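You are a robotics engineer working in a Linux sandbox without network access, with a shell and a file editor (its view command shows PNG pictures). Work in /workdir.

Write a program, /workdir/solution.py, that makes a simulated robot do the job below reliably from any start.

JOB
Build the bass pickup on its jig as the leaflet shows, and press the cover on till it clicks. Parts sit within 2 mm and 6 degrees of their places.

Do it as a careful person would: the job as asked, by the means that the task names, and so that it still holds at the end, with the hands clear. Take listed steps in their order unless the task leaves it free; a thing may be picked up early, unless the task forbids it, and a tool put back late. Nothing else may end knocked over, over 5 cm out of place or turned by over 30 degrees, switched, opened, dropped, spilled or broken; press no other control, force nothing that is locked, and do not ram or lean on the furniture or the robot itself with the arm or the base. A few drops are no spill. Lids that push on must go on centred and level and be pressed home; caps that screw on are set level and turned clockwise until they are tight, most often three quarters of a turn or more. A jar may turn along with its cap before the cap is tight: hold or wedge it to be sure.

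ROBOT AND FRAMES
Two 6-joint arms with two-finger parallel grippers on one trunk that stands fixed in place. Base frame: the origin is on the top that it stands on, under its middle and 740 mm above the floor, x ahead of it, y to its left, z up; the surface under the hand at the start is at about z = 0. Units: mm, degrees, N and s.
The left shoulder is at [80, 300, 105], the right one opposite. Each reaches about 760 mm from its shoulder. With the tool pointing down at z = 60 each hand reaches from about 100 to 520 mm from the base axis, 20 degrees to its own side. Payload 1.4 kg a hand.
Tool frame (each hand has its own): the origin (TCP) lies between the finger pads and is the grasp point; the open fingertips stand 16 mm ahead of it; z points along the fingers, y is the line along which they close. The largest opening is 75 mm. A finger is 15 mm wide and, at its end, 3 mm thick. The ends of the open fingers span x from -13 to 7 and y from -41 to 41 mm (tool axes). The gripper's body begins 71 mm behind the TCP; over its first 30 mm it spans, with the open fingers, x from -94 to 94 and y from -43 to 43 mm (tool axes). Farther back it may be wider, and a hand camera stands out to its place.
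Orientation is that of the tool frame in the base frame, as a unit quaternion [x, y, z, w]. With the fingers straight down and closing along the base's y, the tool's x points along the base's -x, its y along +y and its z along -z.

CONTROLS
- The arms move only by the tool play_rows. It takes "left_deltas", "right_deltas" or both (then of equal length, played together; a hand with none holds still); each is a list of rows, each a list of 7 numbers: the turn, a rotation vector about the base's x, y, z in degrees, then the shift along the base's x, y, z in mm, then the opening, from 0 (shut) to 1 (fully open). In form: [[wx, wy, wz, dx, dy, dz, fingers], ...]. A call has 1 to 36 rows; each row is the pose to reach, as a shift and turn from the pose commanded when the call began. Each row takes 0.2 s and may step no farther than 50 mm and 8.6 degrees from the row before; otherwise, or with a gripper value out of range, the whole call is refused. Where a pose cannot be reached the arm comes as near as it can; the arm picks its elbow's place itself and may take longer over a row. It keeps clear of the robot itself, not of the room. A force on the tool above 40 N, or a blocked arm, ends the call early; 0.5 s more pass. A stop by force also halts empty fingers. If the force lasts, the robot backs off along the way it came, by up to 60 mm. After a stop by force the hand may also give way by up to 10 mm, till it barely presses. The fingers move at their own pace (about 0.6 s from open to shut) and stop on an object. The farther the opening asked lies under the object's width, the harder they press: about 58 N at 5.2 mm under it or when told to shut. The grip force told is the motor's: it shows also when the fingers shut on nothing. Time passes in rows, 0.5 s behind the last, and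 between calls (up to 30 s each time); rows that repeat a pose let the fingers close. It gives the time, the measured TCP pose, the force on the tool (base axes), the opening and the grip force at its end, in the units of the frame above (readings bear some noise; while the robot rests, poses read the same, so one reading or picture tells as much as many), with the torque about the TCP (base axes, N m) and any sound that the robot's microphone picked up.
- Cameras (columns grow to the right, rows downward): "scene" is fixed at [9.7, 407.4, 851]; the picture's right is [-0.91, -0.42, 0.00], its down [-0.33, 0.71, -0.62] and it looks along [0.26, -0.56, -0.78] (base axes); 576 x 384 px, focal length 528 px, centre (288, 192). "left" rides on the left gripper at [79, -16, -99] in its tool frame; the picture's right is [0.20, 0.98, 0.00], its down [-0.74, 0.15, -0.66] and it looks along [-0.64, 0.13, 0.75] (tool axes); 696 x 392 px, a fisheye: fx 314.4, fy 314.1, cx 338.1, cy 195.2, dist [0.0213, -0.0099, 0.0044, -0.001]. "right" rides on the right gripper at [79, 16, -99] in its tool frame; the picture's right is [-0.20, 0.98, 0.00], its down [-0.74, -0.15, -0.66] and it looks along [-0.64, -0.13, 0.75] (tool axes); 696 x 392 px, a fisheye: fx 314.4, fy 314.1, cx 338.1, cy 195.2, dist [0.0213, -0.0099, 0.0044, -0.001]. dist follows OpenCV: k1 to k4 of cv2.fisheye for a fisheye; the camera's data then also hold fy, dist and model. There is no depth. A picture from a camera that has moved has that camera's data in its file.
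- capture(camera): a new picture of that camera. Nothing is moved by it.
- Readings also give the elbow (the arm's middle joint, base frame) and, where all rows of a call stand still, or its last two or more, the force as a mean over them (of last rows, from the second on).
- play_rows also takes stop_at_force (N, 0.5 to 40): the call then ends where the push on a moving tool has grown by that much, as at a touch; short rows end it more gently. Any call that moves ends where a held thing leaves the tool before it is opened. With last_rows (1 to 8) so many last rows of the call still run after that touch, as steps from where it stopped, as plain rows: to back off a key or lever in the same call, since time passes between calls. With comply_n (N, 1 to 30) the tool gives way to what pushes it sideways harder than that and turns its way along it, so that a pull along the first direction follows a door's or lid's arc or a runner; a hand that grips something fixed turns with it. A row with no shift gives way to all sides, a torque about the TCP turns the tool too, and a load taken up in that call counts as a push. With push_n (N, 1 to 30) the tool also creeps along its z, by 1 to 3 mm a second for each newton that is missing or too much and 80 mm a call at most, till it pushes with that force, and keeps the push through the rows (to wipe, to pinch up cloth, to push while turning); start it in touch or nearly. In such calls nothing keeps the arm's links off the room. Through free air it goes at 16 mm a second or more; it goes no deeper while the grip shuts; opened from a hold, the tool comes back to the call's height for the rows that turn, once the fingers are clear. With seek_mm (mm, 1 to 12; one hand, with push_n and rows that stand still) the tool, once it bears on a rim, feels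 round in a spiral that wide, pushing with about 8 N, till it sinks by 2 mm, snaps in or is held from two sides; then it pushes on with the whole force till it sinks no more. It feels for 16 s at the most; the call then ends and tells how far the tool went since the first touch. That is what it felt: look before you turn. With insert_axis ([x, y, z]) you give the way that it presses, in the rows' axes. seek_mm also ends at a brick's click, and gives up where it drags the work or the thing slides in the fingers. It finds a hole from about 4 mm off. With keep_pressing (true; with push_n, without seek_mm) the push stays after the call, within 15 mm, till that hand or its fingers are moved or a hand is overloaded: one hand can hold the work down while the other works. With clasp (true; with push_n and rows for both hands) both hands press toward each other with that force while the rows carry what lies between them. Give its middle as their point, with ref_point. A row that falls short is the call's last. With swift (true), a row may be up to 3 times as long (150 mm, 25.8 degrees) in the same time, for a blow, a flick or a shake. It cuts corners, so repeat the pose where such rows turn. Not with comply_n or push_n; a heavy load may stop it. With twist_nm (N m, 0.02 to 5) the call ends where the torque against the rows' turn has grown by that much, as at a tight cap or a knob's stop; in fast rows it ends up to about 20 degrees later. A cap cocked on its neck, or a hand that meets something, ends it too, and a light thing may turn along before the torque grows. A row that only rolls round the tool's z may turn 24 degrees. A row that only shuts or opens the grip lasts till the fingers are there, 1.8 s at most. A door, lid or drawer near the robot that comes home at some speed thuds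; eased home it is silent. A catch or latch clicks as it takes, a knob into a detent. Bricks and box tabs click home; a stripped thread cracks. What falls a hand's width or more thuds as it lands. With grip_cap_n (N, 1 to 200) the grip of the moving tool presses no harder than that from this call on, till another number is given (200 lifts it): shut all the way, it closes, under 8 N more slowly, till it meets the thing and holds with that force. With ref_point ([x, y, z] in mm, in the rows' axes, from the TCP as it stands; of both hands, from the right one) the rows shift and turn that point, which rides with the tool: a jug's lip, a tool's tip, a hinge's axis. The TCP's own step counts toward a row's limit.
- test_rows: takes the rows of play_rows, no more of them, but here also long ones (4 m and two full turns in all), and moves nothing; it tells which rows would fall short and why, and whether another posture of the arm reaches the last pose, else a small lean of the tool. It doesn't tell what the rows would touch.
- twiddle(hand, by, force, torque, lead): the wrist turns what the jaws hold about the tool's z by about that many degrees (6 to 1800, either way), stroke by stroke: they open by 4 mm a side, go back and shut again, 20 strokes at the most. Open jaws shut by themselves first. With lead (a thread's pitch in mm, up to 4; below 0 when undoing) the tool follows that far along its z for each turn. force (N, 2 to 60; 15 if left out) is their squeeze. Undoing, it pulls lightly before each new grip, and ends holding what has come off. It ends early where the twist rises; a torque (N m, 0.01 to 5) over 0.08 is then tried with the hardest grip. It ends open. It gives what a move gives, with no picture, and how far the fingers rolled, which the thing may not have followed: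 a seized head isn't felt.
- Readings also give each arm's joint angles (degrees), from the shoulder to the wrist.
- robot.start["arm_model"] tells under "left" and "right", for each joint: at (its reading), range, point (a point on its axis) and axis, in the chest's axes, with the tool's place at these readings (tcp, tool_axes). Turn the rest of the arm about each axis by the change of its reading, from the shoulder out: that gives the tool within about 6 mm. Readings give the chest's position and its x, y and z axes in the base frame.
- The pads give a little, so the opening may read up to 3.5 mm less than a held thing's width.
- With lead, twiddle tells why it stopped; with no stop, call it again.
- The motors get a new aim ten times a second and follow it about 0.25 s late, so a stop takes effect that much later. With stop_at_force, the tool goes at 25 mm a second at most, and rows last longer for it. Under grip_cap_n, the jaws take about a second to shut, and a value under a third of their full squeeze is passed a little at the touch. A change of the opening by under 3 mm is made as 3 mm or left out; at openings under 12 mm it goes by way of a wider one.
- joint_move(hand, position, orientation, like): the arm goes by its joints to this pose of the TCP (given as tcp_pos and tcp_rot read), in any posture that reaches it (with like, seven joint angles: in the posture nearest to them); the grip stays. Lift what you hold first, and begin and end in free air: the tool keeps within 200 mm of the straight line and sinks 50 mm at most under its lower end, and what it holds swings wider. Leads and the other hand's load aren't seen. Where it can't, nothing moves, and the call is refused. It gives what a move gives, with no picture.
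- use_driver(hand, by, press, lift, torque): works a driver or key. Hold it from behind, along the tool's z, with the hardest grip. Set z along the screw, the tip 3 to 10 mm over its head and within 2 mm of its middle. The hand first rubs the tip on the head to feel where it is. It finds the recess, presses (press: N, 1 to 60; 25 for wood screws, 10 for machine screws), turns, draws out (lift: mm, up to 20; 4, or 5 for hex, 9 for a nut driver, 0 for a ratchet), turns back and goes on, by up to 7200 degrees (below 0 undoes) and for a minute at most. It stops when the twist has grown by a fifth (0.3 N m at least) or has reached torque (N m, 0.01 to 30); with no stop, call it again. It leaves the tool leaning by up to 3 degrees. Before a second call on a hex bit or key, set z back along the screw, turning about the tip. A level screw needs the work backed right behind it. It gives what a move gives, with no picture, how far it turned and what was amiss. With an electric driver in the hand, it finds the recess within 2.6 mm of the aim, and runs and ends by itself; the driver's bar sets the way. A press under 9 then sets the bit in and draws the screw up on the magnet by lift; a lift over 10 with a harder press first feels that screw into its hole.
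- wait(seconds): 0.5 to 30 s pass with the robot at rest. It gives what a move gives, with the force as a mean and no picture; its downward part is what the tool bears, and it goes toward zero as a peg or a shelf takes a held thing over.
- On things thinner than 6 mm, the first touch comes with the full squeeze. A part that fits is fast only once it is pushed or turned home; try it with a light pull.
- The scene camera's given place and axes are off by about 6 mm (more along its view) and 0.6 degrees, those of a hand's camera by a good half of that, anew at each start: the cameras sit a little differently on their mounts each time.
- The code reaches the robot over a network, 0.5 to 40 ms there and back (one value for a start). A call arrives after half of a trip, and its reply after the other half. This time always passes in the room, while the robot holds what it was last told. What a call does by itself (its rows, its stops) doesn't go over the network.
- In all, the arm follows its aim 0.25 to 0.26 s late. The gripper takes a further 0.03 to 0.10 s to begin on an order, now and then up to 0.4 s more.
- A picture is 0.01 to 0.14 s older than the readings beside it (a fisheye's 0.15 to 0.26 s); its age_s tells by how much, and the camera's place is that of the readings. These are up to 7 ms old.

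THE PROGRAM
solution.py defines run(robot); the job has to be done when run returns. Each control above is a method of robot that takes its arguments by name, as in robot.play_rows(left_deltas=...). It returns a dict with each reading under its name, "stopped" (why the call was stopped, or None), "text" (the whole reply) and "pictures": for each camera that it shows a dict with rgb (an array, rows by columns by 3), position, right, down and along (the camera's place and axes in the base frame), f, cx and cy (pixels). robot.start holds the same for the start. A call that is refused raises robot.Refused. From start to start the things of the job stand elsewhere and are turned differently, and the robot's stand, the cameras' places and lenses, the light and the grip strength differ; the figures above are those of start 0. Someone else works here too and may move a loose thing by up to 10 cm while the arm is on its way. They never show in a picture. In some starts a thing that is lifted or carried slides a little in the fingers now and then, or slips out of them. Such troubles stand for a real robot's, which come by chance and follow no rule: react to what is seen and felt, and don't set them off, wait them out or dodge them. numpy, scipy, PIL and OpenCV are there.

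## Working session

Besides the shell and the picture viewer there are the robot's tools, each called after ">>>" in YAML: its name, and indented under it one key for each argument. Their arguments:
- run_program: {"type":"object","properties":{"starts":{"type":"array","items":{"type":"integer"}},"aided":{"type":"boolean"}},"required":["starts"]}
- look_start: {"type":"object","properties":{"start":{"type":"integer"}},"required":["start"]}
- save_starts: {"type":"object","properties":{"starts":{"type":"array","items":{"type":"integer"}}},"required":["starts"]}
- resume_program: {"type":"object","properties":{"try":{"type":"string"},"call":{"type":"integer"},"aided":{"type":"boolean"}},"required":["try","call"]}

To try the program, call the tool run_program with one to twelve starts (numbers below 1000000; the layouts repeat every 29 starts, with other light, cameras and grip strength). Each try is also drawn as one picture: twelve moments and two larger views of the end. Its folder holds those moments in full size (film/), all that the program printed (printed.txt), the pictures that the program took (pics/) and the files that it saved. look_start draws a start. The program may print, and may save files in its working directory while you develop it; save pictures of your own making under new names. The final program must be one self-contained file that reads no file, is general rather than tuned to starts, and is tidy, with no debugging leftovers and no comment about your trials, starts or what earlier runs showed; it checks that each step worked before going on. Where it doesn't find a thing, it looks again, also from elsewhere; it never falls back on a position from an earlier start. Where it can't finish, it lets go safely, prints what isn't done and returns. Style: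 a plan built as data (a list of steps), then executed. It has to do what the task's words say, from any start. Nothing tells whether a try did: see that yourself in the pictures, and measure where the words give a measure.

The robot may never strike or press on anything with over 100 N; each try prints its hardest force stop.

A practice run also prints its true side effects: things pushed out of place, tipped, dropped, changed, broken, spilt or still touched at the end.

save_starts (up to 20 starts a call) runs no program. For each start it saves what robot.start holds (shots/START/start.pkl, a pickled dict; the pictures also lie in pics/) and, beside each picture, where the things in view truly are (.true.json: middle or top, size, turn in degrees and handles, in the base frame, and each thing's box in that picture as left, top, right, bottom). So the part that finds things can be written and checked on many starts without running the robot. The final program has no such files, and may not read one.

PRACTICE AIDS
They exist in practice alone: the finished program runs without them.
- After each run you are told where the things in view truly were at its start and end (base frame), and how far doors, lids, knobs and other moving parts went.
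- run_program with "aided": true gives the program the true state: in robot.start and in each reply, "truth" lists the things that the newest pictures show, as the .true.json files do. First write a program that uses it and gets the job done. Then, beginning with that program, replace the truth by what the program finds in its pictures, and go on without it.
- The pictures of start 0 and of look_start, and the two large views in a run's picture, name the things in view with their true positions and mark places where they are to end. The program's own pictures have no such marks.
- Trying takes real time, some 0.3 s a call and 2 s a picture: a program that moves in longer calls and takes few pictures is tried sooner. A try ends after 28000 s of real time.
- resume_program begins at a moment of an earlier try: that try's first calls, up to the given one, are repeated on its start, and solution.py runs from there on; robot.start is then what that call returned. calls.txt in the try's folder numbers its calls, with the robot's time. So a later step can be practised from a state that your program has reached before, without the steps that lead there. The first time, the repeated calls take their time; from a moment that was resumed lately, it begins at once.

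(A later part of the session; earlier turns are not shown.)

```bash
cd /workdir; cat src/50_bench.py
```

```text
# ---------------------------------------------------------------- the things on the bench

@dataclass(eq=False)
class Kind:
    name: str
    shape: Shape
    colours: tuple
    count: int = 1      # of how many such things track is kept
    fixed: bool = False
    tip: float = 0      # the height of the fingertips over its foot when it is held
    entry: float = 0    # the height over its seat at which it first meets the work
    rest: float = 0     # the height over its seat down to which the hand can bring it
    force: float = 30   # of the grip, in N


JIG = Kind("jig", jig_shape(), (PINE,), fixed=True)
STAND = Kind("stand", stand_shape(), (WALNUT,), fixed=True)
RACK = Kind("rack", rack_shape(), (WALNUT,), fixed=True)
PLATE = Kind("base plate", plate_shape(), (BRASS,), tip=0, entry=7, force=45)
COVER = Kind("cover", cover_shape(), (BLACK,), tip=8, entry=19, rest=1.5, force=25)
COIL = Kind("coil", coil_shape(), (CREAM,), count=2, tip=2.5, entry=9, force=25)
BAR = Kind("bar", bar_shape(), (SLATE,), tip=1.5, entry=3)
POLE = Kind("pole piece", pole_shape(), (STEEL, SLATE), count=12, tip=14, entry=18.2, rest=8)
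KINDS = [JIG, STAND, RACK, PLATE, COVER, COIL, BAR, POLE]

LYING = flat(z=POLE.shape.size[0] / 2) @ pose(rot((0, np.pi / 2, 0))) @ flat(z=-POLE.shape.size[2] / 2)
UPENDED = flat(z=POLE.shape.size[2]) @ DOWN
ROBOT = [prism(104, 104, 52, 0, 60), prism(80, 80, 40, 0, 500),
         *(prism(84, 84, 42, 0, 140, (60, y)) for y in (-300, 300))]
FIT_ERROR = spread(.08, .06)


class Thing:
    """Its pose T is in the base frame, or in the tool frame of the arm that holds it."""

    def __init__(self, kind, T):
        self.kind, self.shape, self.T = kind, kind.shape, T
        self.holder, self.built, self.seen, self.fit = None, False, None, None
        self.hits = self.misses = 0

    def shift(self, correction):
        self.T = self.T @ step_of(correction)

    @property
    def middle(self):
        return apply(self.T, UP * self.shape.size[2] / 2)

    @property
    def points(self):
        return apply(self.T, self.shape.edges[:, :3])

    @property
    def solids(self):
        return moved(self.shape.solids, self.T)

    @property
    def loose(self):
        return not (self.kind.fixed or self.built or self.holder)

    @property
    def lying(self):
        return self.kind is POLE and tilt(self.T) > 45

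    def breadth(self, held):
        """Its size between the fingers when it has this pose in the tool frame."""
        return self.shape.size[np.abs(held[1, :2]).argmax()]

    def play(self, turn, shift):
        """The covariance of a twist about the tool's axes between the fingertips if it is held, else about level ones."""
        into = adjoint(inv(self.T) @ pose(p=.75 * TIP if self.holder else self.T[:3, 3]))
        return into @ spread(turn, shift) @ into.T


class Ground:
    """A map of where the bare mat, or a known thing on it, has been seen."""
    CELL, CORNER = 4, np.array([-100, -720])

    def __init__(self):
        self.bare, self.covered = np.zeros((2, 210, 360), np.uint8)
        self.points = np.dstack([np.indices(self.bare.shape).transpose(1, 2, 0) * self.CELL + self.CORNER, self.covered])
        self.depth = np.zeros(self.bare.shape)

    def cells(self, points):
        return np.clip(((points[:, :2] - self.CORNER) / self.CELL).round(), 0, np.subtract(self.bare.shape, 1)).astype(int)

    def note(self, view, camera, things):
        ahead = apply(inv(camera), self.points)
        near = np.linalg.norm(ahead, axis=2) < 2.2 * camera[2, 3]
        uv = view.pixels(ahead[near])
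        self.bare[near] |= view.inside(uv) & (view.colour_at(uv) == MAT)
        for thing in things:
            cv2.fillConvexPoly(self.covered, cv2.convexHull(self.cells(thing.points)[:, ::-1].astype(np.int32)), 1)
        self.depth = cv2.distanceTransform(1 - (self.bare | self.covered), cv2.DIST_L2, 5) * self.CELL

    def height(self, points):
        """How high unknown things may rise at these places: the wider a thing, the higher."""
        return 2 * np.maximum(self.depth[tuple(self.cells(points).T)] - 10, 0)

    def open_places(self, radius):
        return self.points[::2, ::2][cv2.distanceTransform(self.bare, cv2.DIST_L2, 5)[::2, ::2] * self.CELL > radius]


class Bench:
    """Keeps track of the things, from the pictures that it is given."""

    def __init__(self, known):
        self.known, self.things, self.ground = known, [], Ground()
        self.mistakes = []    # things that turned out to be something else

    def all(self, kind):
        return [t for t in self.things if t.kind is kind]

    def held(self, arm):
        return next((t for t in self.things if t.holder is arm), None)

    def forget(self, thing):
        self.known.leave(thing)
        self.things.remove(thing)

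    def clearance(self, tool, width, without):
        """The room round a hand with its fingers this far open. Room below the hand counts 3 mm more."""
        tool = raised(tool, 3)
        points, solids = apply(tool, hand_points(width)), moved(hand_solids(width) + [CAMERA_SOLID], tool)
        room = min((points[:, 2] - self.ground.height(points)).min() + 1, gap(points, ROBOT))
        for thing in self.things:
            near = np.linalg.norm(thing.middle[:2] - tool[:2, 3]) < 170 + thing.shape.size[0] / 2
            if near and not thing.holder and thing is not without:
                room = min(room, gap(points, thing.solids), gap(thing.points, solids))
        return room

    def floor(self, point):
        """The height of the fixed or built things at a place."""
        heights = np.arange(60, 0, -.1)
        column = np.c_[np.tile(point[:2], (len(heights), 1)), heights]
        inside = np.zeros(len(heights), bool)
        for thing in self.things:
            if thing.kind.fixed or thing.built:
                for s in thing.solids:
                    inside |= (column @ s[:, :3].T <= s[:, 3]).all(1)
        return heights[inside].max(initial=0)

    # ---- what handling tells

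    def attach(self, thing, arm):
        """The fingers have shut on the thing, which centres it between the pads and turns it square to them."""
        thing.T, thing.holder = inv(arm.tool) @ thing.T, arm
        self.known.change(thing.slot, self.known.select(thing.slot) - adjoint(inv(thing.T)) @ arm.tool_errors(),
                          thing.play((8, .5, 6), (.25, 4, .25)))
        for _ in range(2):
            across, middle = thing.T[1, :3], UP * thing.shape.size[2] / 2
            axes = np.eye(3)[[2] if thing.kind is POLE else np.abs(across) < .7]
            rows = np.vstack([np.r_[np.cross(middle, across), across], np.c_[np.cross(axes, across), 0 * axes]])
            self.known.measure(rows @ self.known.select(thing.slot), -np.r_[thing.middle[1], axes @ across],
                               np.diag([.5] + [1 * DEG] * len(axes)) ** 2)

    def carried_errors(self, thing):
        return self.known.select(thing.slot) + adjoint(inv(thing.T)) @ thing.holder.tool_errors()

    def detach(self, thing):
        self.known.change(thing.slot, self.carried_errors(thing), spread(.7, (.5, .5, 1.2)))
        thing.T, thing.holder = thing.holder.tool @ thing.T, None

    def touch(self, thing, base, higher):
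        """The held thing bears on the base, which shows that it is so much higher over it than was thought."""
        self.known.loosen(thing.slot, thing.play((.1, .5, .1), (.7, .05, .7)))
        G = self.carried_errors(thing) - adjoint(inv(thing.holder.tool @ thing.T) @ base.T) @ self.known.select(base.slot)
        self.known.measure(G[5:], [higher], np.eye(1) * .4 ** 2)

    def tie(self, thing, base, place, noise):
        """The thing sits at a place on another."""
        self.known.change(thing.slot, adjoint(inv(place)) @ self.known.select(base.slot), noise)
        thing.T = base.T @ place

    # ---- following known things

    def relative(self, thing, arm):
        """The thing's pose in the arm's camera, and its twist as a linear function of the filter's errors."""
        C = inv(arm.mount if thing.holder else arm.camera) @ thing.T
        camera = arm.mount_errors() + (0 if thing.holder else adjoint(inv(arm.mount)) @ arm.tool_errors())
        return C, self.known.select(thing.slot) - adjoint(inv(C)) @ camera

    def blockers(self, arm, C, shape, but=None):
        """The solids that may hide a shape at C, in the camera's frame."""
        from_tool, from_base = inv(arm.mount), inv(arm.camera)
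        solids = moved(hand_solids(arm.width + 1), from_tool)
        for other in self.things:
            if other is not but and other.holder in (None, arm):
                D = (from_tool if other.holder else from_base) @ other.T
                span = sum(np.linalg.norm(s.size * (.5, .5, 1)) / np.linalg.norm(P[:3, 3])
                           for s, P in ((shape, C), (other.shape, D)))
                if np.linalg.norm(unit(C[:3, 3]) - unit(D[:3, 3])) < 1.2 * span:
                    solids += moved(other.shape.solids, D)
        return solids

    def calibrate(self, arm, view):
        """Finds where the camera sits on the hand from the outline of the open fingers."""
        C = inv(arm.mount)
        G = -adjoint(inv(C)) @ arm.mount_errors()
        cov = self.known.of(G) + spread(.2, .15)
        fit = Fit(view, fingers_shape(arm.width), C).run(cov)
        if fit.share > .6:
            self.known.learn(G, cov, twist_of(inv(C) @ fit.C), fit.information)
        return fit.share > .6

    def track(self, thing, arm, view):
        """Looks for a thing where it is expected. Gives True if it is there, False if not, None if it can't tell."""
        C, G = self.relative(thing, arm)
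        distance, cov = np.linalg.norm(C[:3, 3]), self.known.of(G) + FIT_ERROR
        sure = np.sqrt(np.trace(cov[3:, 3:])) < max(thing.shape.size[0] / 2, 9)
        if C[2, 3] < 0 or distance > (380 if thing.kind is POLE else 500) or thing.kind is POLE and not sure:
            return None
        blockers = self.blockers(arm, C, thing.shape, thing)
        fit = Fit(view, thing.shape, C, blockers)
        if len(fit.points) < 12 or fit.exposed < (.4 if thing.loose else .15):
            return None
        slip = thing.play((.1, .3, .1), (.15, .05, .15)) * bool(thing.holder)
        fit.run(cov + slip)
        if fit.share < .85 and not thing.kind.fixed and distance < 300:
            far = thing.play((1, 6, 1), (3, .2, 3)) if thing.holder else thing.play((.5, .5, 5), (4, 4, .3))
            other = Fit(view, thing.shape, C, blockers).run(cov + far)
            if other.share > max(fit.share + .15, .7):
                fit, slip = other, far
        thing.fit = fit
        if fit.share < .55 or len(fit.points) < 12 or fit.coloured((MAT,), 0) > .6:
            return False if sure and fit.exposed > .5 and distance < 380 else None
        self.known.loosen(thing.slot, slip)
        self.known.learn(G, cov + slip, twist_of(inv(C) @ fit.C), fit.information)
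        return True

    def review(self, arm, view):
        """Updates the things in the picture, and forgets those that aren't there or are listed twice."""
        def order(thing):
            return thing.holder is not arm, KINDS.index(thing.kind), np.linalg.norm(thing.middle - arm.tool[:3, 3])
        for thing in sorted((t for t in self.things if t.holder in (None, arm)), key=order):
            if thing.built and thing.kind is POLE:
                continue
            thing.seen = self.track(thing, arm, view)
            if thing.seen:
                thing.hits, thing.misses = thing.hits + 1, 0
            thing.misses += thing.seen is False
            if thing.holder or thing.built:
                continue
            gone = thing.seen is False and thing.loose and thing.fit.coloured((MAT,), 0) > .6
            twice = any(t is not thing and t.loose and t.hits >= thing.hits and
                        np.linalg.norm(t.middle - thing.middle) < 7 for t in self.all(thing.kind))
            if gone or twice or thing.misses >= thing.hits:
                self.forget(thing)

    # ---- finding new things

    def patches(self, arm, view, colours):
        """The rays, in the base frame, of each patch of these colours that no known thing accounts for."""
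        camera = arm.camera
        mask = cv2.morphologyEx(np.isin(view.colours, colours).astype(np.uint8), cv2.MORPH_OPEN,
                                np.ones((4, 4) if STEEL in colours else (1, 1), np.uint8))
        count, labels, stats, _ = cv2.connectedComponentsWithStats(mask)
        taken = [s for t in self.things if not t.holder and set(t.kind.colours) & set(colours) for s in t.solids[:2]]
        hand = moved(hand_solids(arm.width) + [s for t in self.things if t.holder is arm for s in t.solids], arm.tool)
        for label in range(1, count):
            u, v, w, h, area = stats[label]
            if area < 25:
                continue
            uv = np.argwhere(labels[v:v + h, u:u + w] == label)[::1 + area // 500, ::-1] + (u, v)
            rays = view.rays(uv) @ camera[:3, :3].T
            rays = rays[view.inside(uv) & (rays[:, 2] < -.25)]
            ground = camera[:3, 3] - rays * camera[2, 3] / rays[:, 2:]
            free = ~hidden(ground, camera[:3, 3], hand, 2.5)
            if free.sum() >= 20 and hidden(ground[free], camera[:3, 3], taken, 2).mean() < .6:
                yield rays[free]

    def guesses(self, kind, rays, eye):
        """Poses in which a thing of this kind would make such a patch, each with its doubt in tilt and height."""
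        def on_plane(z):
            return (eye + rays * (z - eye[2]) / rays[:, 2:])[:, :2]
        length, width, height = kind.shape.size
        mid = {COIL: height, BAR: 14, PLATE: 6, JIG: 7}.get(kind, height / 2)
        centre, sides, angle = cv2.minAreaRect(on_plane(mid).astype(np.float32))
        angle += 90 * (sides[1] > sides[0])
        slant = np.linalg.norm(centre - eye[:2]) / eye[2]
        smear = 12 + slant * (20 if kind in (PLATE, STAND) else height)
        if np.linalg.norm(np.r_[centre, 0] - eye) > (380 if kind is POLE else 480):
            return
        if kind is POLE:
            if 7 < max(sides) < 22 + smear and 4 < min(sides) < 26:
                angle += 180 * (apply(inv(flat(*centre, 0, angle)), eye)[0] < 0)
                levels = {self.floor(on_plane(level + mid).mean(0)) for level in (0, 9, 17)}
                z, rise = np.mean(list(levels)), .1 if levels == {0} else 1 + 1.5 * len(levels)
                yield flat(*on_plane(z + mid).mean(0), z), .05, rise
                for along in (0, 3.5, 7):
                    yield flat(*on_plane(z + .8 * width).mean(0), z, angle) @ flat(along) @ LYING, .05, rise
        elif .75 * length < max(sides) < 1.1 * length + smear and .6 * width < min(sides) < 1.1 * width + smear:
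            if kind is PLATE:
                yield flat(*centre, 4, angle), 7, 6
            elif kind is BAR:
                yield flat(*centre, 9, angle), 1.5, 6
            else:
                z = 0 if kind.fixed else max(self.floor(p) for p in cv2.boxPoints((centre, (length, width), angle)))
                for turn in (0, 90, 180, 270) if kind is STAND else (0,):
                    yield flat(*centre, z / 2, angle + turn), *((6, 6) if z else (.05, .1))

    def attempt(self, kind, T, lean, rise, arm, view):
        """Fits a guess. Gives the fit, the guess and the guess's covariance."""
        prior = Thing(kind, T).play((lean, lean, 30), (40, 40, rise))
        C = inv(arm.camera) @ T
        G = adjoint(inv(C)) @ (arm.mount_errors() + adjoint(inv(arm.mount)) @ arm.tool_errors())
        ray, off = unit(inv(C)[:3, 3]), 1.5 + kind.shape.size[0] / 35
        patch = block_diag(np.outer(T[2, :3], T[2, :3]) / ((6 if kind is POLE else 4) * DEG) ** 2,
                           (np.eye(3) - np.outer(ray, ray)) / off ** 2)
        cov = self.known.of(G) + prior + FIT_ERROR
        fit = Fit(view, kind.shape, C, self.blockers(arm, C, kind.shape))
        fit.search(np.linalg.inv(np.linalg.inv(cov) + patch))
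        fit.refine(C, cov, (4, 3, 2, 1.5, 1.5))
        return fit, T, prior

    def merit(self, kind, fit, patch):
        """Above zero if the edges fit, the thing has its colour, fills the patch and has mat or known things round it."""
        if fit.share < .7 or fit.exposed < (.6 if kind is POLE else .45) or fit.coloured(kind.colours, .5) < .5:
            return 0
        uv, normals, _ = fit.image()
        outside = uv + 6 * normals
        outside = outside[~fit.covers(fit.view.rays(outside))]
        known = hidden(900 * fit.view.rays(outside), np.zeros(3), fit.blockers, -1)
        filled = fit.covers(patch).mean()
        free = (known | (fit.view.colour_at(outside) == MAT)).sum() > .55 * len(outside)
        return fit.share + filled if free and filled > .7 else 0

    def discover(self, arm, view):
        """Adds the missing things that the picture shows."""
        for kind in KINDS:
            for rays in list(self.patches(arm, view, kind.colours)) if len(self.all(kind)) < kind.count else ():
                tries = [self.attempt(kind, *guess, arm, view) for guess in self.guesses(kind, rays, arm.camera[:3, 3])]
                merits = [self.merit(kind, fit, rays @ arm.camera[:3, :3]) for fit, _, _ in tries]
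                if any(merits) and not (kind.fixed and self.all(kind)):
                    self.admit(kind, *tries[np.argmax(merits)], arm)

    def admit(self, kind, fit, guess, prior, arm):
        middle = Thing(kind, arm.camera @ fit.C).middle
        if any(not t.holder and gap(middle[None], t.solids[:1]) < 3 * (kind is POLE) for t in self.things):
            return
        if sum(t.kind is kind and np.linalg.norm(t.middle - middle) < 15 for t in self.mistakes) > 1:
            return
        thing = Thing(kind, guess)
        self.known.join(thing, prior)
        self.things.append(thing)
        C, G = self.relative(thing, arm)
        self.known.learn(G, self.known.of(G) + FIT_ERROR, twist_of(inv(C) @ fit.C), fit.information)
        thing.hits, thing.seen, thing.fit = 1, True, fit
```

```bash
cd /workdir; cat src/60_hand.py
```

```text
# ---------------------------------------------------------------- moving an arm

class Mishap(Exception):
    """Something went wrong that another attempt may put right."""


class Failure(Exception):
    """The job can't go on."""


def between(A, B, share):
    return pose(A[:3, :3] @ rot(share * rotvec(inv(A) @ B)), A[:3, 3] + share * (B[:3, 3] - A[:3, 3]))


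def turned(T, turn, about):
    """T turned by a rotation vector of the base frame about a point."""
    return pose(rot(turn), about) @ pose(p=-np.asarray(about)) @ T


class Hand(ArmModel):
    """Moves an arm to true poses. Its aim is the pose last commanded, which the soft joints only come near."""

    def __init__(self, robot, side, known, hands):
        super().__init__(robot.start, side, known)
        self.robot, self.hands = robot, hands
        self.aim, self.opening = self.read, OPEN
        self.calibrations, self.parked, self.sounds = 0, True, []

    @property
    def lag(self):
        """How far the tool is over its aim."""
        return (self.read - self.aim)[2, 3]

    def play(self, aims, **options):
        """Plays a row for each aim till one falls short. Gives the number of those that were reached."""
        reached = 0
        while aims:
            turns = [rotvec(T @ inv(self.aim)) / DEG for T in aims[:36]]
            rows = [np.r_[turn, T[:3, 3] - self.aim[:3, 3], self.opening / OPEN].tolist()
                    for turn, T in zip(itertools.takewhile(lambda t: np.linalg.norm(t) < 150, turns), aims)]
            try:
                reply = self.robot.play_rows(**{self.side + "_deltas": rows}, **options)
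            except self.robot.Refused as refusal:
                raise Mishap(f"a move was refused ({refusal})") from refusal
            for hand in self.hands:
                hand.note(reply)
            self.aim, aims = aims[len(rows) - 1], aims[len(rows):]
            if reply.get("heard"):
                self.sounds.append(str(reply["heard"]))
            if reply["stopped"]:
                self.aim = self.read
                raise Mishap(f"the {self.side} arm stopped ({reply['stopped']})")
            short = re.search(r"out of reach.*?row (\d+)", reply["text"])
            if short:
                self.aim = self.read
                return reached + int(short[1]) - 1
            reached += len(rows)
        return reached

    def follow(self, aims, pace=30, **options):
        """Goes through the aims in straight lines, at most pace mm a row, and leaves out those that it can't reach."""
        while aims:
            rows, ends = [self.aim], []
            for T in aims:
                start, twist = rows[-1], twist_of(inv(rows[-1]) @ T)
                n = int(max(np.linalg.norm(twist[3:]) / pace, np.linalg.norm(twist[:3]) / DEG / 8)) + 1
                rows += [between(start, T, (i + 1) / n) for i in range(n)]
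                ends.append(len(rows) - 1)
            reached = self.play(rows[1:] + rows[-1:], **options)
            aims = aims[np.searchsorted(ends, reached, "right") + 1:]

    def go(self, *poses, **options):
        self.follow([self.reading_for(T)[0] for T in poses], **options)

    def grip(self, opening, **options):
        self.opening = opening
        self.play([self.aim] * 3, **options)

    def wiggle(self, radius):
        angles = np.linspace(0, 4 * np.pi, 17)
        self.play([flat(*radius * np.sin(a / 4) ** .5 * np.array([np.cos(a), np.sin(a)])) @ self.aim for a in angles])

    def nudge(self, T, gain=1.):
        """The aim, shifted and turned by what the tool lacks to the pose T."""
        goal = self.reading_for(T, self.q)[0]
        return pose(rot(gain * rotvec(goal @ inv(self.read))) @ self.aim[:3, :3],
                    self.aim[:3, 3] + gain * (goal - self.read)[:3, 3])

    def miss(self, T, span=50):
        """How far the fingertips, or points within span of them, are from where they would be at T."""
        error = twist_of(pose(p=-TIP) @ inv(T) @ self.tool @ pose(p=TIP))
        return np.linalg.norm(error * (span, span, span, 1, 1, 1))

    def settle(self, T, tolerance=1., tries=6, **options):
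        for _ in range(tries):
            if self.miss(T) < tolerance:
                return True
            self.follow([self.nudge(T, .85)], **options)
        return self.miss(T) < tolerance

    def distance(self, point):
        return np.linalg.norm((point - self.chain.foot)[:2])

    def twist(self, T):
        """How far the wrist is turned from straight at T, in degrees."""
        return (heading(T @ DOWN) - self.chain.bearing(T[:3, 3]) + 180) % 360 - 180

    def reaches(self, T):
        return self.chain.allows(self.reading_for(T)[1])

    def within_reach(self, T):
        """T, with the fingers leaning outward and the wrist turned back as far as the arm needs to get there."""
        axis, back = rot(UP * self.chain.bearing(T[:3, 3]) * DEG) @ (0, -1, 0), -UP * np.sign(self.twist(T))
        changes = sorted(itertools.product(range(0, 49, 4), (0, 6, 15, 30)), key=lambda c: c[0] + 2 * c[1])
        tip = apply(T, TIP)
        poses = (turned(turned(T, back * turn * DEG, tip), axis * lean * DEG, tip) for lean, turn in changes)
        return next(filter(self.reaches, poses), T)

    def route(self, A, B):
        """Poses on a line from A to B that bends round the arm's foot, with the wrist turning the way it can."""
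        def wrist(T):
            return rotvec(flat(yaw=-self.chain.bearing(T[:3, 3])) @ T @ DOWN)
        foot = self.chain.foot[:2]
        radii = [np.linalg.norm(T[:2, 3] - foot) for T in (A, B)]
        bearings = [self.chain.bearing(T[:3, 3]) for T in (A, B)]
        n = int(max(np.linalg.norm((B - A)[:3, 3]) / 28, abs(bearings[1] - bearings[0]) / 7)) + 2
        poses = []
        for share in np.arange(1, n) / n:
            p = A[:3, 3] + share * (B - A)[:3, 3]
            p[:2] = foot + unit(p[:2] - foot) * max(np.linalg.norm(p[:2] - foot), min(*radii, 200))
            R = rot(UP * self.chain.bearing(p) * DEG) @ rot(wrist(A) + share * (wrist(B) - wrist(A))) @ DOWN[:3, :3]
            poses.append(self.within_reach(pose(R, p)))
        return poses + [B]

    def travel(self, T, height):
        """Up to the height, if the tool is lower, across and down to T."""
        A, B = (self.within_reach(raised(P, max(height - P[2, 3], 0))) for P in (self.tool, T))
        self.go(A, *self.route(A, B), T, pace=32)
        if self.miss(T) > 35:
            raise Mishap(f"the {self.side} arm doesn't get there")
```

```bash
cd /workdir; head -c 29000 src/70_builder.py
```

```text
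# ---------------------------------------------------------------- choosing how to hold and where to put

class Seat:
    """Where a part is to go: a place on a base thing, or on the mat. It may sit there in any of the twin poses."""

    def __init__(self, kind, base, place, twins=None):
        self.kind, self.base, self.place = kind, base, place
        self.entry, self.rest = (kind.entry, kind.rest) if base else (2, 0)
        self.twins = twins or [flat(yaw=yaw) for yaw in range(0, 360, 20 if kind is POLE else 180)]

    def at(self, height=0., aside=(0, 0)):
        return (self.base.T if self.base else np.eye(4)) @ self.place @ flat(*aside, height)


@dataclass
class Grasp:
    hand: Hand
    grip: np.ndarray    # the tool's pose in the thing's frame
    opening: float


def pinch(x, tip, yaw, pitch, roll=0):
    """The tool's pose with the lowest corner of the fingertips at this height. Below zero they pitch off the camera."""
    lean = rot((roll * DEG, 0, 0)) @ rot((0, pitch * DEG, 0))
    return flat(x, 0, tip + 7 * abs(np.sin(pitch * DEG)), yaw) @ pose(lean) @ DOWN @ pose(p=-TIP)


class Planner:
    def __init__(self, bench, hands):
        self.bench, self.hands = bench, hands

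    def nearest_hand(self, point):
        return min(self.hands, key=lambda hand: hand.distance(point))

    def grips(self, thing, hand, seat):
        """Tool poses in the thing's frame that could hold it, each with a cost and as they are once it hangs square."""
        kind, (_, width, height) = thing.kind, thing.shape.size
        if thing.lying:
            for yaw, pitch in itertools.product((0, 180), (-40, 50, 0, -20)):
                yield abs(pitch) / 10, *[inv(LYING) @ pinch(0, .5, yaw, pitch)] * 2
        elif kind is POLE:
            outward = hand.chain.bearing(thing.middle) - heading(thing.T)
            for turn, pitch in itertools.product(range(-100, 101, 20), (0, -10, -20, -30, -38, 15)):
                yield abs(pitch), *[pinch(0, kind.tip, outward + turn, pitch)] * 2
        else:
            shifts = (0,) if kind is BAR and seat.base else (0, -12, 12, -24, 24, -32, 32)
            rolls = [roll for roll in (0, -7, 7, -13, 13) if kind.tip + width * abs(roll) * DEG <= .7 * height]
            for yaw, pitch in itertools.product((90, -90), (0, -10, -20)) if kind is BAR and not seat.base else ():
                yield 20 + abs(pitch), *[pinch(0, kind.tip, yaw, pitch)] * 2
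            for yaw, pitch, x, roll in itertools.product((0, 180), (0, -10, -20, -30, 12), shifts, rolls):
                tip = kind.tip + width / 2 * abs(np.sin(roll * DEG))
                yield abs(pitch) + abs(x) + 3 * abs(roll), pinch(x, tip, yaw, pitch, roll), pinch(x, tip, yaw, pitch)

    def twin(self, thing, hand, held, seat):
        """The twin pose in which the hand can set down a part that it holds at this pose, or None."""
        def tool(twin, height):
            return seat.at(height) @ twin @ inv(held)
        for twin in sorted(seat.twins, key=lambda twin: abs(hand.twist(tool(twin, 0)))):
            low = tool(twin, seat.rest)
            if low[2, 2] < -.55 and abs(hand.twist(low)) < 125 and hand.reaches(tool(twin, seat.entry + 6)):
                if hand.reaches(low) and self.bench.clearance(low, thing.breadth(held) + 6, thing) > 1:
                    return twin
        return None

    def grasp(self, thing, seat):
        """The handiest grasp with room for the fingers that also brings the thing to the seat, or None."""
        options = [(cost + hand.distance(thing.middle) / 40 + (hand.twist(thing.T @ grip) / 35) ** 2, hand, grip, square)
                   for hand in self.hands if max(hand.distance(thing.middle), hand.distance(seat.at()[:3, 3])) < 625
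                   for cost, grip, square in self.grips(thing, hand, seat) if abs(hand.twist(thing.T @ grip)) < 125]
        best, most = None, .5
        for _, hand, grip, square in sorted(options, key=lambda option: option[0]):
            tool = thing.T @ grip
            if not (hand.reaches(raised(tool, 12)) and hand.reaches(tool)):
                continue
            openings = np.minimum(thing.breadth(inv(square)) + (13, 7), OPEN)
            room, opening = max((min(self.bench.clearance(tool, w, thing), 3), w) for w in openings)
            if room > most and self.twin(thing, hand, inv(square), seat) is not None:
                best, most = Grasp(hand, grip, opening), room
                if room == 3:
                    break
        return best

    def spots(self, thing, start):
        """Some free seats on the mat that suit both the hand that has to fetch the thing and the one that builds."""
        radius = max(thing.shape.size[0] / 2 + 18, 34)
        hands = [thing.holder or self.nearest_hand(start), self.nearest_hand(self.bench.all(JIG)[0].middle)]
        places = self.bench.ground.open_places(radius)
        for other in self.bench.things:
            if other is not thing and not other.holder:
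                places = places[cdist(places[:, :2], other.points[::3, :2]).min(1) > radius]
        reach = cdist(places, [hand.chain.foot for hand in hands])
        cost = np.abs(reach - 300).max(1) + .2 * np.linalg.norm(places - start, axis=1)
        for _ in range(4):
            if np.isfinite(cost).any():
                place = places[cost.argmin()]
                cost[np.linalg.norm(places - place, axis=1) < 45] = np.inf
                yield flat(*place, np.mean([hand.chain.bearing(place) for hand in hands]))

    def resting_places(self, thing, start):
        """Seats on the mat for a thing that is now at the start; a pole piece stands there if it can."""
        spots = list(self.spots(thing, start))
        if thing.kind is not POLE:
            return [Seat(thing.kind, None, spot) for spot in spots]
        standing = [flat(yaw=yaw) @ end for yaw in range(0, 360, 20) for end in (np.eye(4), UPENDED)]
        lying = [flat(yaw=yaw) @ LYING for yaw in (0, 180)]
        return [Seat(POLE, None, spot, twins) for twins in (standing, lying) for spot in spots]


# ---------------------------------------------------------------- doing the job

# Where to look from: the distance and outward bearing from the arm's foot, the fingers' pitch and the wrist's turn.
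VIEWS = [(170, bearing, 20, 0) for bearing in (-10, -45, -78)] + \
        [(330, bearing, 0, 0) for bearing in (-75, -50, -25, 0, 25, 50)] + [(170, 70, 20, 0), (170, 30, 20, 0)]
MORE_VIEWS = [(250, bearing, 18, 0) for bearing in range(-80, 61, 28)] + \
             [(radius, bearing, 0, turn) for radius in (200, 400) for bearing in range(-60, 41, 33) for turn in (-75, 75)]
PARKED = (180, 30, 0, 0)
HIGH = 122    # the tool's height for passing over unknown things
ATTEMPTS = 12


class Builder:
    def __init__(self, robot):
        self.robot, self.known, self.hands = robot, Filter(), []
        for side in ("left", "right"):
            self.hands.append(Hand(robot, side, self.known, self.hands))
        self.bench = Bench(self.known)
        self.planner = Planner(self.bench, self.hands)
        self.work = {}              # the jig and the parts built so far, by name
        self.clue = np.zeros(3)     # where something was last taken or lost

    # ---- looking

    def look(self, hand):
        view = View(self.robot.capture(camera=hand.side)["pictures"][hand.side])
        hand.mounts.append(inv(hand.read) @ view.given)
        if hand.calibrations < 2 and hand.width > OPEN - 5:
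            hand.calibrations += self.bench.calibrate(hand, view)
        self.bench.review(hand, view)
        self.bench.discover(hand, view)
        if len(hand.mounts) > 2:
            self.bench.ground.note(view, hand.camera, [t for t in self.bench.things if t.hits > 1 and not t.holder])
        return view

    def viewpoint(self, hand, radius, bearing, pitch, turn):
        foot = hand.chain.foot
        return hand.within_reach(flat(*foot, bearing * np.sign(foot[1])) @ pinch(radius, HIGH - TIP[2], turn, pitch))

    def look_from(self, hand, T):
        hand.opening = OPEN
        hand.travel(T, HIGH)
        hand.parked = False
        self.look(hand)

    def park(self, but=None):
        for hand in self.hands:
            if hand is not but and not hand.parked:
                hand.opening = OPEN
                hand.travel(self.viewpoint(hand, *PARKED), HIGH)
                hand.parked = True

    def search(self, kind):
        """The things of a kind that aren't built in yet. Looks round till it has one, first near the clue."""
        def found():
            return [t for t in self.bench.all(kind) if not t.built]

        def remoteness(option):
            return np.linalg.norm((apply(option[1], (-50, 0, 0)) - self.clue)[:2]) + 100 * option[0].parked
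        views = [] if found() else [(hand, self.viewpoint(hand, *v)) for hand in self.hands for v in MORE_VIEWS + VIEWS]
        for hand, T in sorted(views, key=remoteness):
            self.park(but=hand)
            self.look_from(hand, T)
            if found():
                break
        if not found():
            raise Failure(f"no {kind.name} is to be seen")
        return found()

    def confirm(self, thing, hand, close):
        """Makes sure that the thing that the hand goes for is there. Close by, the fingers may hide much of it."""
        view = self.look(hand)
        doubtful = thing.seen is False and thing.fit.share < .4 if close else not thing.seen
        if thing in self.bench.things and doubtful:
            self.bench.forget(thing)
            self.bench.discover(hand, view)
        if thing not in self.bench.things:
            self.bench.mistakes += [thing] * (thing.hits < 4)
            raise Mishap(f"the {thing.kind.name} isn't where it was")

    # ---- moving parts

    def cruise(self, hand):
        """The height of the tool at which it and its load pass over the known things."""
        held = self.bench.held(hand)
        tallest = max(t.points[:, 2].max() for t in self.bench.things if not t.holder)
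        return max(tallest, 30) + 22 + max(TIP[2], held.T[2, 3] if held else 0)

    def holds(self, thing, hand):
        held = thing.T if thing.holder else inv(hand.tool) @ thing.T
        return abs(hand.width + 1 - thing.breadth(held)) < 3

    def take(self, thing, grasp):
        def tool(height=0.):
            return raised(thing.T @ grasp.grip, height)
        hand, self.clue = grasp.hand, thing.middle
        self.park(but=hand)
        above = thing.points[:, 2].max() - apply(tool(), TIP)[2] + 8
        hand.opening = min(grasp.opening + 25, OPEN)
        hand.travel(hand.within_reach(tool(above + 22)), HIGH if hand.parked else self.cruise(hand))
        hand.parked = False
        self.confirm(thing, hand, close=False)
        hand.opening = grasp.opening
        hand.settle(hand.within_reach(tool(above)), 1.5, 5, pace=10)
        hand.settle(hand.within_reach(tool(above - 6)), 1, 3)
        hand.follow([hand.nudge(tool(1))], pace=8)
        hand.settle(tool(), .8, 4)
        self.confirm(thing, hand, close=True)
        if hand.miss(tool()) > 1.5 and not hand.settle(tool(), 2.5, 3):
            raise Mishap(f"the fingers don't get round the {thing.kind.name}")
        if thing.kind is PLATE:
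            hand.follow([raised(hand.aim, -3)])
        hand.grip(0, grip_cap_n=thing.kind.force)
        if not self.holds(thing, hand):
            hand.grip(grasp.opening)
            self.bench.forget(thing)
            raise Mishap(f"the fingers have missed the {thing.kind.name}")
        self.bench.attach(thing, hand)
        hand.go(hand.within_reach(raised(hand.tool, 25)), pace=8)
        self.inspect(thing, hand)

    def inspect(self, thing, hand):
        """Makes sure that the thing is still in the fingers, and sees how it lies there."""
        if not self.holds(thing, hand):
            raise Mishap(f"the {thing.kind.name} has slipped out")
        self.look(hand)

    def lower(self, thing, seat, twin, aside, till, free_lag):
        """Lowers the held thing in line with its seat, down to a height or till it bears. Gives the height reached."""
        hand = thing.holder
        for step in range(40):
            height = (inv(seat.at()) @ hand.tool @ thing.T @ inv(twin))[2, 3]
            if height < till or hand.lag > free_lag + 8:
                break
            if height > seat.entry - 1:
                goal = seat.at(height, aside) @ twin @ inv(thing.T)
                astray = hand.miss(goal, thing.shape.size[0] / 2 + 15) > .6 + .03 * step
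                down = 2.5 if height > seat.entry + 5 else .3 if astray and height < seat.entry + 2.5 else 1.5
                hand.follow([raised(hand.nudge(goal, .6), -down)], pace=2)
            else:
                hand.follow([raised(hand.aim, -3.5)], pace=1.5)
        return height

    def put(self, thing, seat):
        """Carries the held thing to the seat, lowers it in and lets go. Gives the twin pose that it took."""
        def tool(height, aside=(0, 0)):
            return seat.at(height, aside) @ twin @ inv(thing.T)
        hand = thing.holder
        twin = self.planner.twin(thing, hand, thing.T, seat)
        if twin is None:
            raise Mishap(f"the {thing.kind.name} can't be set down as it is held")
        hand.travel(hand.within_reach(tool(seat.entry + 19)), self.cruise(hand))
        self.inspect(thing, hand)
        for aside in np.array([(0, 0), (0, 0), (1, 0), (-1, 0), (0, 1), (0, -1)]):
            hand.follow([hand.nudge(hand.within_reach(tool(seat.entry + 10, aside)))], pace=5)
            if seat.base:
                self.lower(thing, seat, twin, aside, seat.entry + 6, hand.lag)
                self.inspect(thing, hand)
            free_lag = hand.lag
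            height = self.lower(thing, seat, twin, aside, seat.rest - 3, free_lag)
            if seat.base and thing.kind is not POLE and (height > seat.rest + 1.5 or thing.kind is BAR):
                hand.wiggle(3.5)
                height = self.lower(thing, seat, twin, aside, seat.rest - 3, free_lag + 2)
            if height < seat.rest + 2.5 or not seat.base:
                break
            if thing.kind is POLE and abs(height - seat.entry) < 4:
                self.bench.touch(thing, seat.base, seat.entry - height)
            hand.go(hand.within_reach(tool(seat.entry + 16)), pace=5)
        else:
            raise Mishap(f"the {thing.kind.name} doesn't go in")
        hand.follow([raised(hand.aim, 6)])
        hand.grip(min(thing.breadth(thing.T) + 6, OPEN))
        self.bench.detach(thing)
        self.clue = thing.middle
        hand.go(hand.within_reach(raised(hand.tool, thing.shape.size[2] - thing.kind.tip + 14)), pace=8)
        return twin

    def lay_down(self, thing, seat):
        hand, twin = thing.holder, self.put(thing, seat)
        if thing.kind is POLE:
            self.bench.forget(thing)
        self.overlook(hand, seat.at() @ twin)

    def overlook(self, hand, T):
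        """Looks at a place from above."""
        outward = hand.chain.bearing(T[:3, 3])
        hand.opening = OPEN
        hand.travel(hand.within_reach(flat(*T[:2, 3], 0, outward) @ pinch(-10, 75, 0, 0)), self.cruise(hand))
        self.look(hand)

    def set_aside(self, things):
        """Moves one of the things to a handy, free place."""
        for thing in things:
            for seat in self.planner.resting_places(thing, thing.middle):
                grasp = self.planner.grasp(thing, seat)
                if grasp:
                    self.take(thing, grasp)
                    return self.lay_down(thing, seat)
        self.bench.forget(things[0])
        raise Mishap(f"no hand gets at the {things[0].kind.name}")

    def recover(self):
        """Empties the hands after a mishap and has a look at the place."""
        for hand in self.hands:
            thing = self.bench.held(hand)
            if thing:
                self.clue = apply(hand.tool, thing.middle)
                if self.holds(thing, hand):
                    seats = self.planner.resting_places(thing, self.clue)
                    seats = [s for s in seats if self.planner.twin(thing, hand, thing.T, s) is not None]
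                    if not seats:
                        raise Failure(f"there is no place for the {thing.kind.name}")
                    self.lay_down(thing, seats[0])
                    continue
                self.bench.forget(thing)
            if not hand.parked:
                self.overlook(hand, pose(p=self.clue if hand.distance(self.clue) < 620 else hand.tool[:3, 3]))

    def press(self, hand, T, limit, until=None):
        """Presses down on a place with the shut fingertips, up to a force or until a sound is heard."""
        tool = hand.within_reach(raised(flat(*T[:3, 3], hand.chain.bearing(T[:3, 3])) @ pinch(0, 0, 0, 0), 8))
        hand.opening = 0
        hand.travel(hand.within_reach(raised(tool, 10)), self.cruise(hand))
        hand.settle(tool, 1.2)
        free = hand.force[2]
        for _ in range(30):
            level = raised(tool, hand.tool[2, 3] - tool[2, 3])
            hand.follow([raised(hand.nudge(level, .5), -5)], pace=2)
            if hand.force[2] - free > limit or np.linalg.norm(hand.force) > 36 or until and until():
                break
        hand.go(hand.within_reach(raised(tool, 12)), pace=10)

    def seated(self, thing, seat, twin, hand):
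        """Whether a part that was just let go sits in its seat."""
        for again in (False, True):
            if thing.kind is POLE:
                self.bench.tie(thing, seat.base, seat.place @ twin, spread(.3, (.2, .2, 2)))
            if again:
                self.overlook(hand, seat.at())
            view = self.look(hand)
            if thing.kind is POLE:
                thing.seen = self.bench.track(thing, hand, view)
            off = twist_of(inv(seat.at() @ twin) @ thing.T)
            high = off[5] > 1.5 + (seat.rest if thing.kind is COVER else 0)
            if thing.seen and not high and np.hypot(*off[3:5]) < 1.5 and np.linalg.norm(off[:3]) < 2.5 * DEG:
                return True
            if thing.seen and high and not again and thing.kind is POLE:
                self.press(hand, raised(thing.T, thing.shape.size[2]), 15)
        return False

    # ---- the steps: each gives True once it is done, and is called again till then

    def survey(self):
        for hand in self.hands:
            self.look(hand)
            for view in VIEWS:
                T = self.viewpoint(hand, *view)
                if all(abs(T[1, 3] - jig.middle[1]) < 430 for jig in self.bench.all(JIG)):
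                    self.look_from(hand, T)
            self.park()
        self.work["jig"] = self.search(JIG)[0]
        return True

    def clear_jig(self):
        jig = self.work["jig"]
        on_jig = [t for t in self.bench.things if t.loose and gap(t.points * (1, 1, 0), jig.solids[:1]) < 1]
        if all(t.kind is PLATE for t in on_jig):
            return True
        self.set_aside(sorted(on_jig, key=lambda t: t.kind is PLATE))

    def fit(self, name, kind, base, place):
        seat = Seat(kind, self.work[base], place)
        things = sorted(self.search(kind), key=lambda t: (t.hits < 2, np.linalg.norm(t.middle - seat.at()[:3, 3])))
        for thing in things:
            grasp = not thing.lying and self.planner.grasp(thing, seat)
            if grasp:
                self.take(thing, grasp)
                twin = self.put(thing, seat)
                thing.built = True
                thing.built = self.seated(thing, seat, twin, grasp.hand)
                if not thing.built:
                    raise Mishap(f"the {name} doesn't sit right")
                self.work[name] = thing
                return True
        self.set_aside(things)

    def snap(self, name):
        def heard():
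            return any("snap" in sound or "click" in sound for sound in hand.sounds)
        cover = self.work[name]
        hand = self.planner.nearest_hand(cover.middle)
        self.park(but=hand)
        hand.travel(hand.within_reach(raised(hand.tool, 1)), HIGH if hand.parked else 0)
        hand.parked = False
        self.press(hand, raised(cover.T, cover.shape.size[2]), 40, heard)
        if not heard():
            raise Mishap("the cover doesn't click")
        return True

    def retire(self):
        self.park()
        return True

    def carry_out(self, action, arguments):
        troubled = False
        for _ in range(ATTEMPTS):
            try:
                if troubled:
                    self.recover()
                troubled = False
                if getattr(self, action)(*arguments):
                    return
            except Mishap as mishap:
                troubled = True
                print(f"Trying again: {mishap}.")
        raise Failure("it didn't work in several attempts")

    def let_go(self):
        """Sets down what is held, as well as it can be done, and takes the hands away."""
        for action in (self.recover, self.park):
            with contextlib.suppress(Mishap, Failure):
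                action()


def make_plan():
    """The steps of the leaflet: what each is for, the Builder's method and its arguments."""
    coils = {"first coil": 15, "second coil": -15}
    poles = itertools.product(coils, (-28.5, -9.5, 9.5, 28.5))
    return [
        ("find the jig and the parts", "survey", ()),
        ("clear the jig", "clear_jig", ()),
        ("set the base plate on the jig's pins", "fit", ("base plate", PLATE, "jig", flat(z=20.2))),
        ("lay the bar between the studs", "fit", ("bar", BAR, "base plate", flat(z=2.3))),
        *((f"set the {name} on its posts", "fit", (name, COIL, "base plate", flat(0, y, 9.1)))
          for name, y in coils.items()),
        *((f"put in pole piece {n}", "fit", (f"pole piece {n}", POLE, coil, flat(x, 0, -6.4)))
          for n, (coil, x) in enumerate(poles, 1)),
        ("set the cover on", "fit", ("cover", COVER, "base plate", flat(z=2.3))),
        ("press the cover till it clicks", "snap", ("cover",)),
        ("take the hands clear", "retire", ()),
    ]


def run(robot):
    builder, plan = Builder(robot), make_plan()
    for index, (_, action, arguments) in enumerate(plan):
        try:
            builder.carry_out(action, arguments)
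        except Failure as failure:
            builder.let_go()
            print(f"Stopped, as {failure}. Not done: {'; '.join(step[0] for step in plan[index:])}.")
            return
    print("The pickup is built and its cover has clicked.")
```

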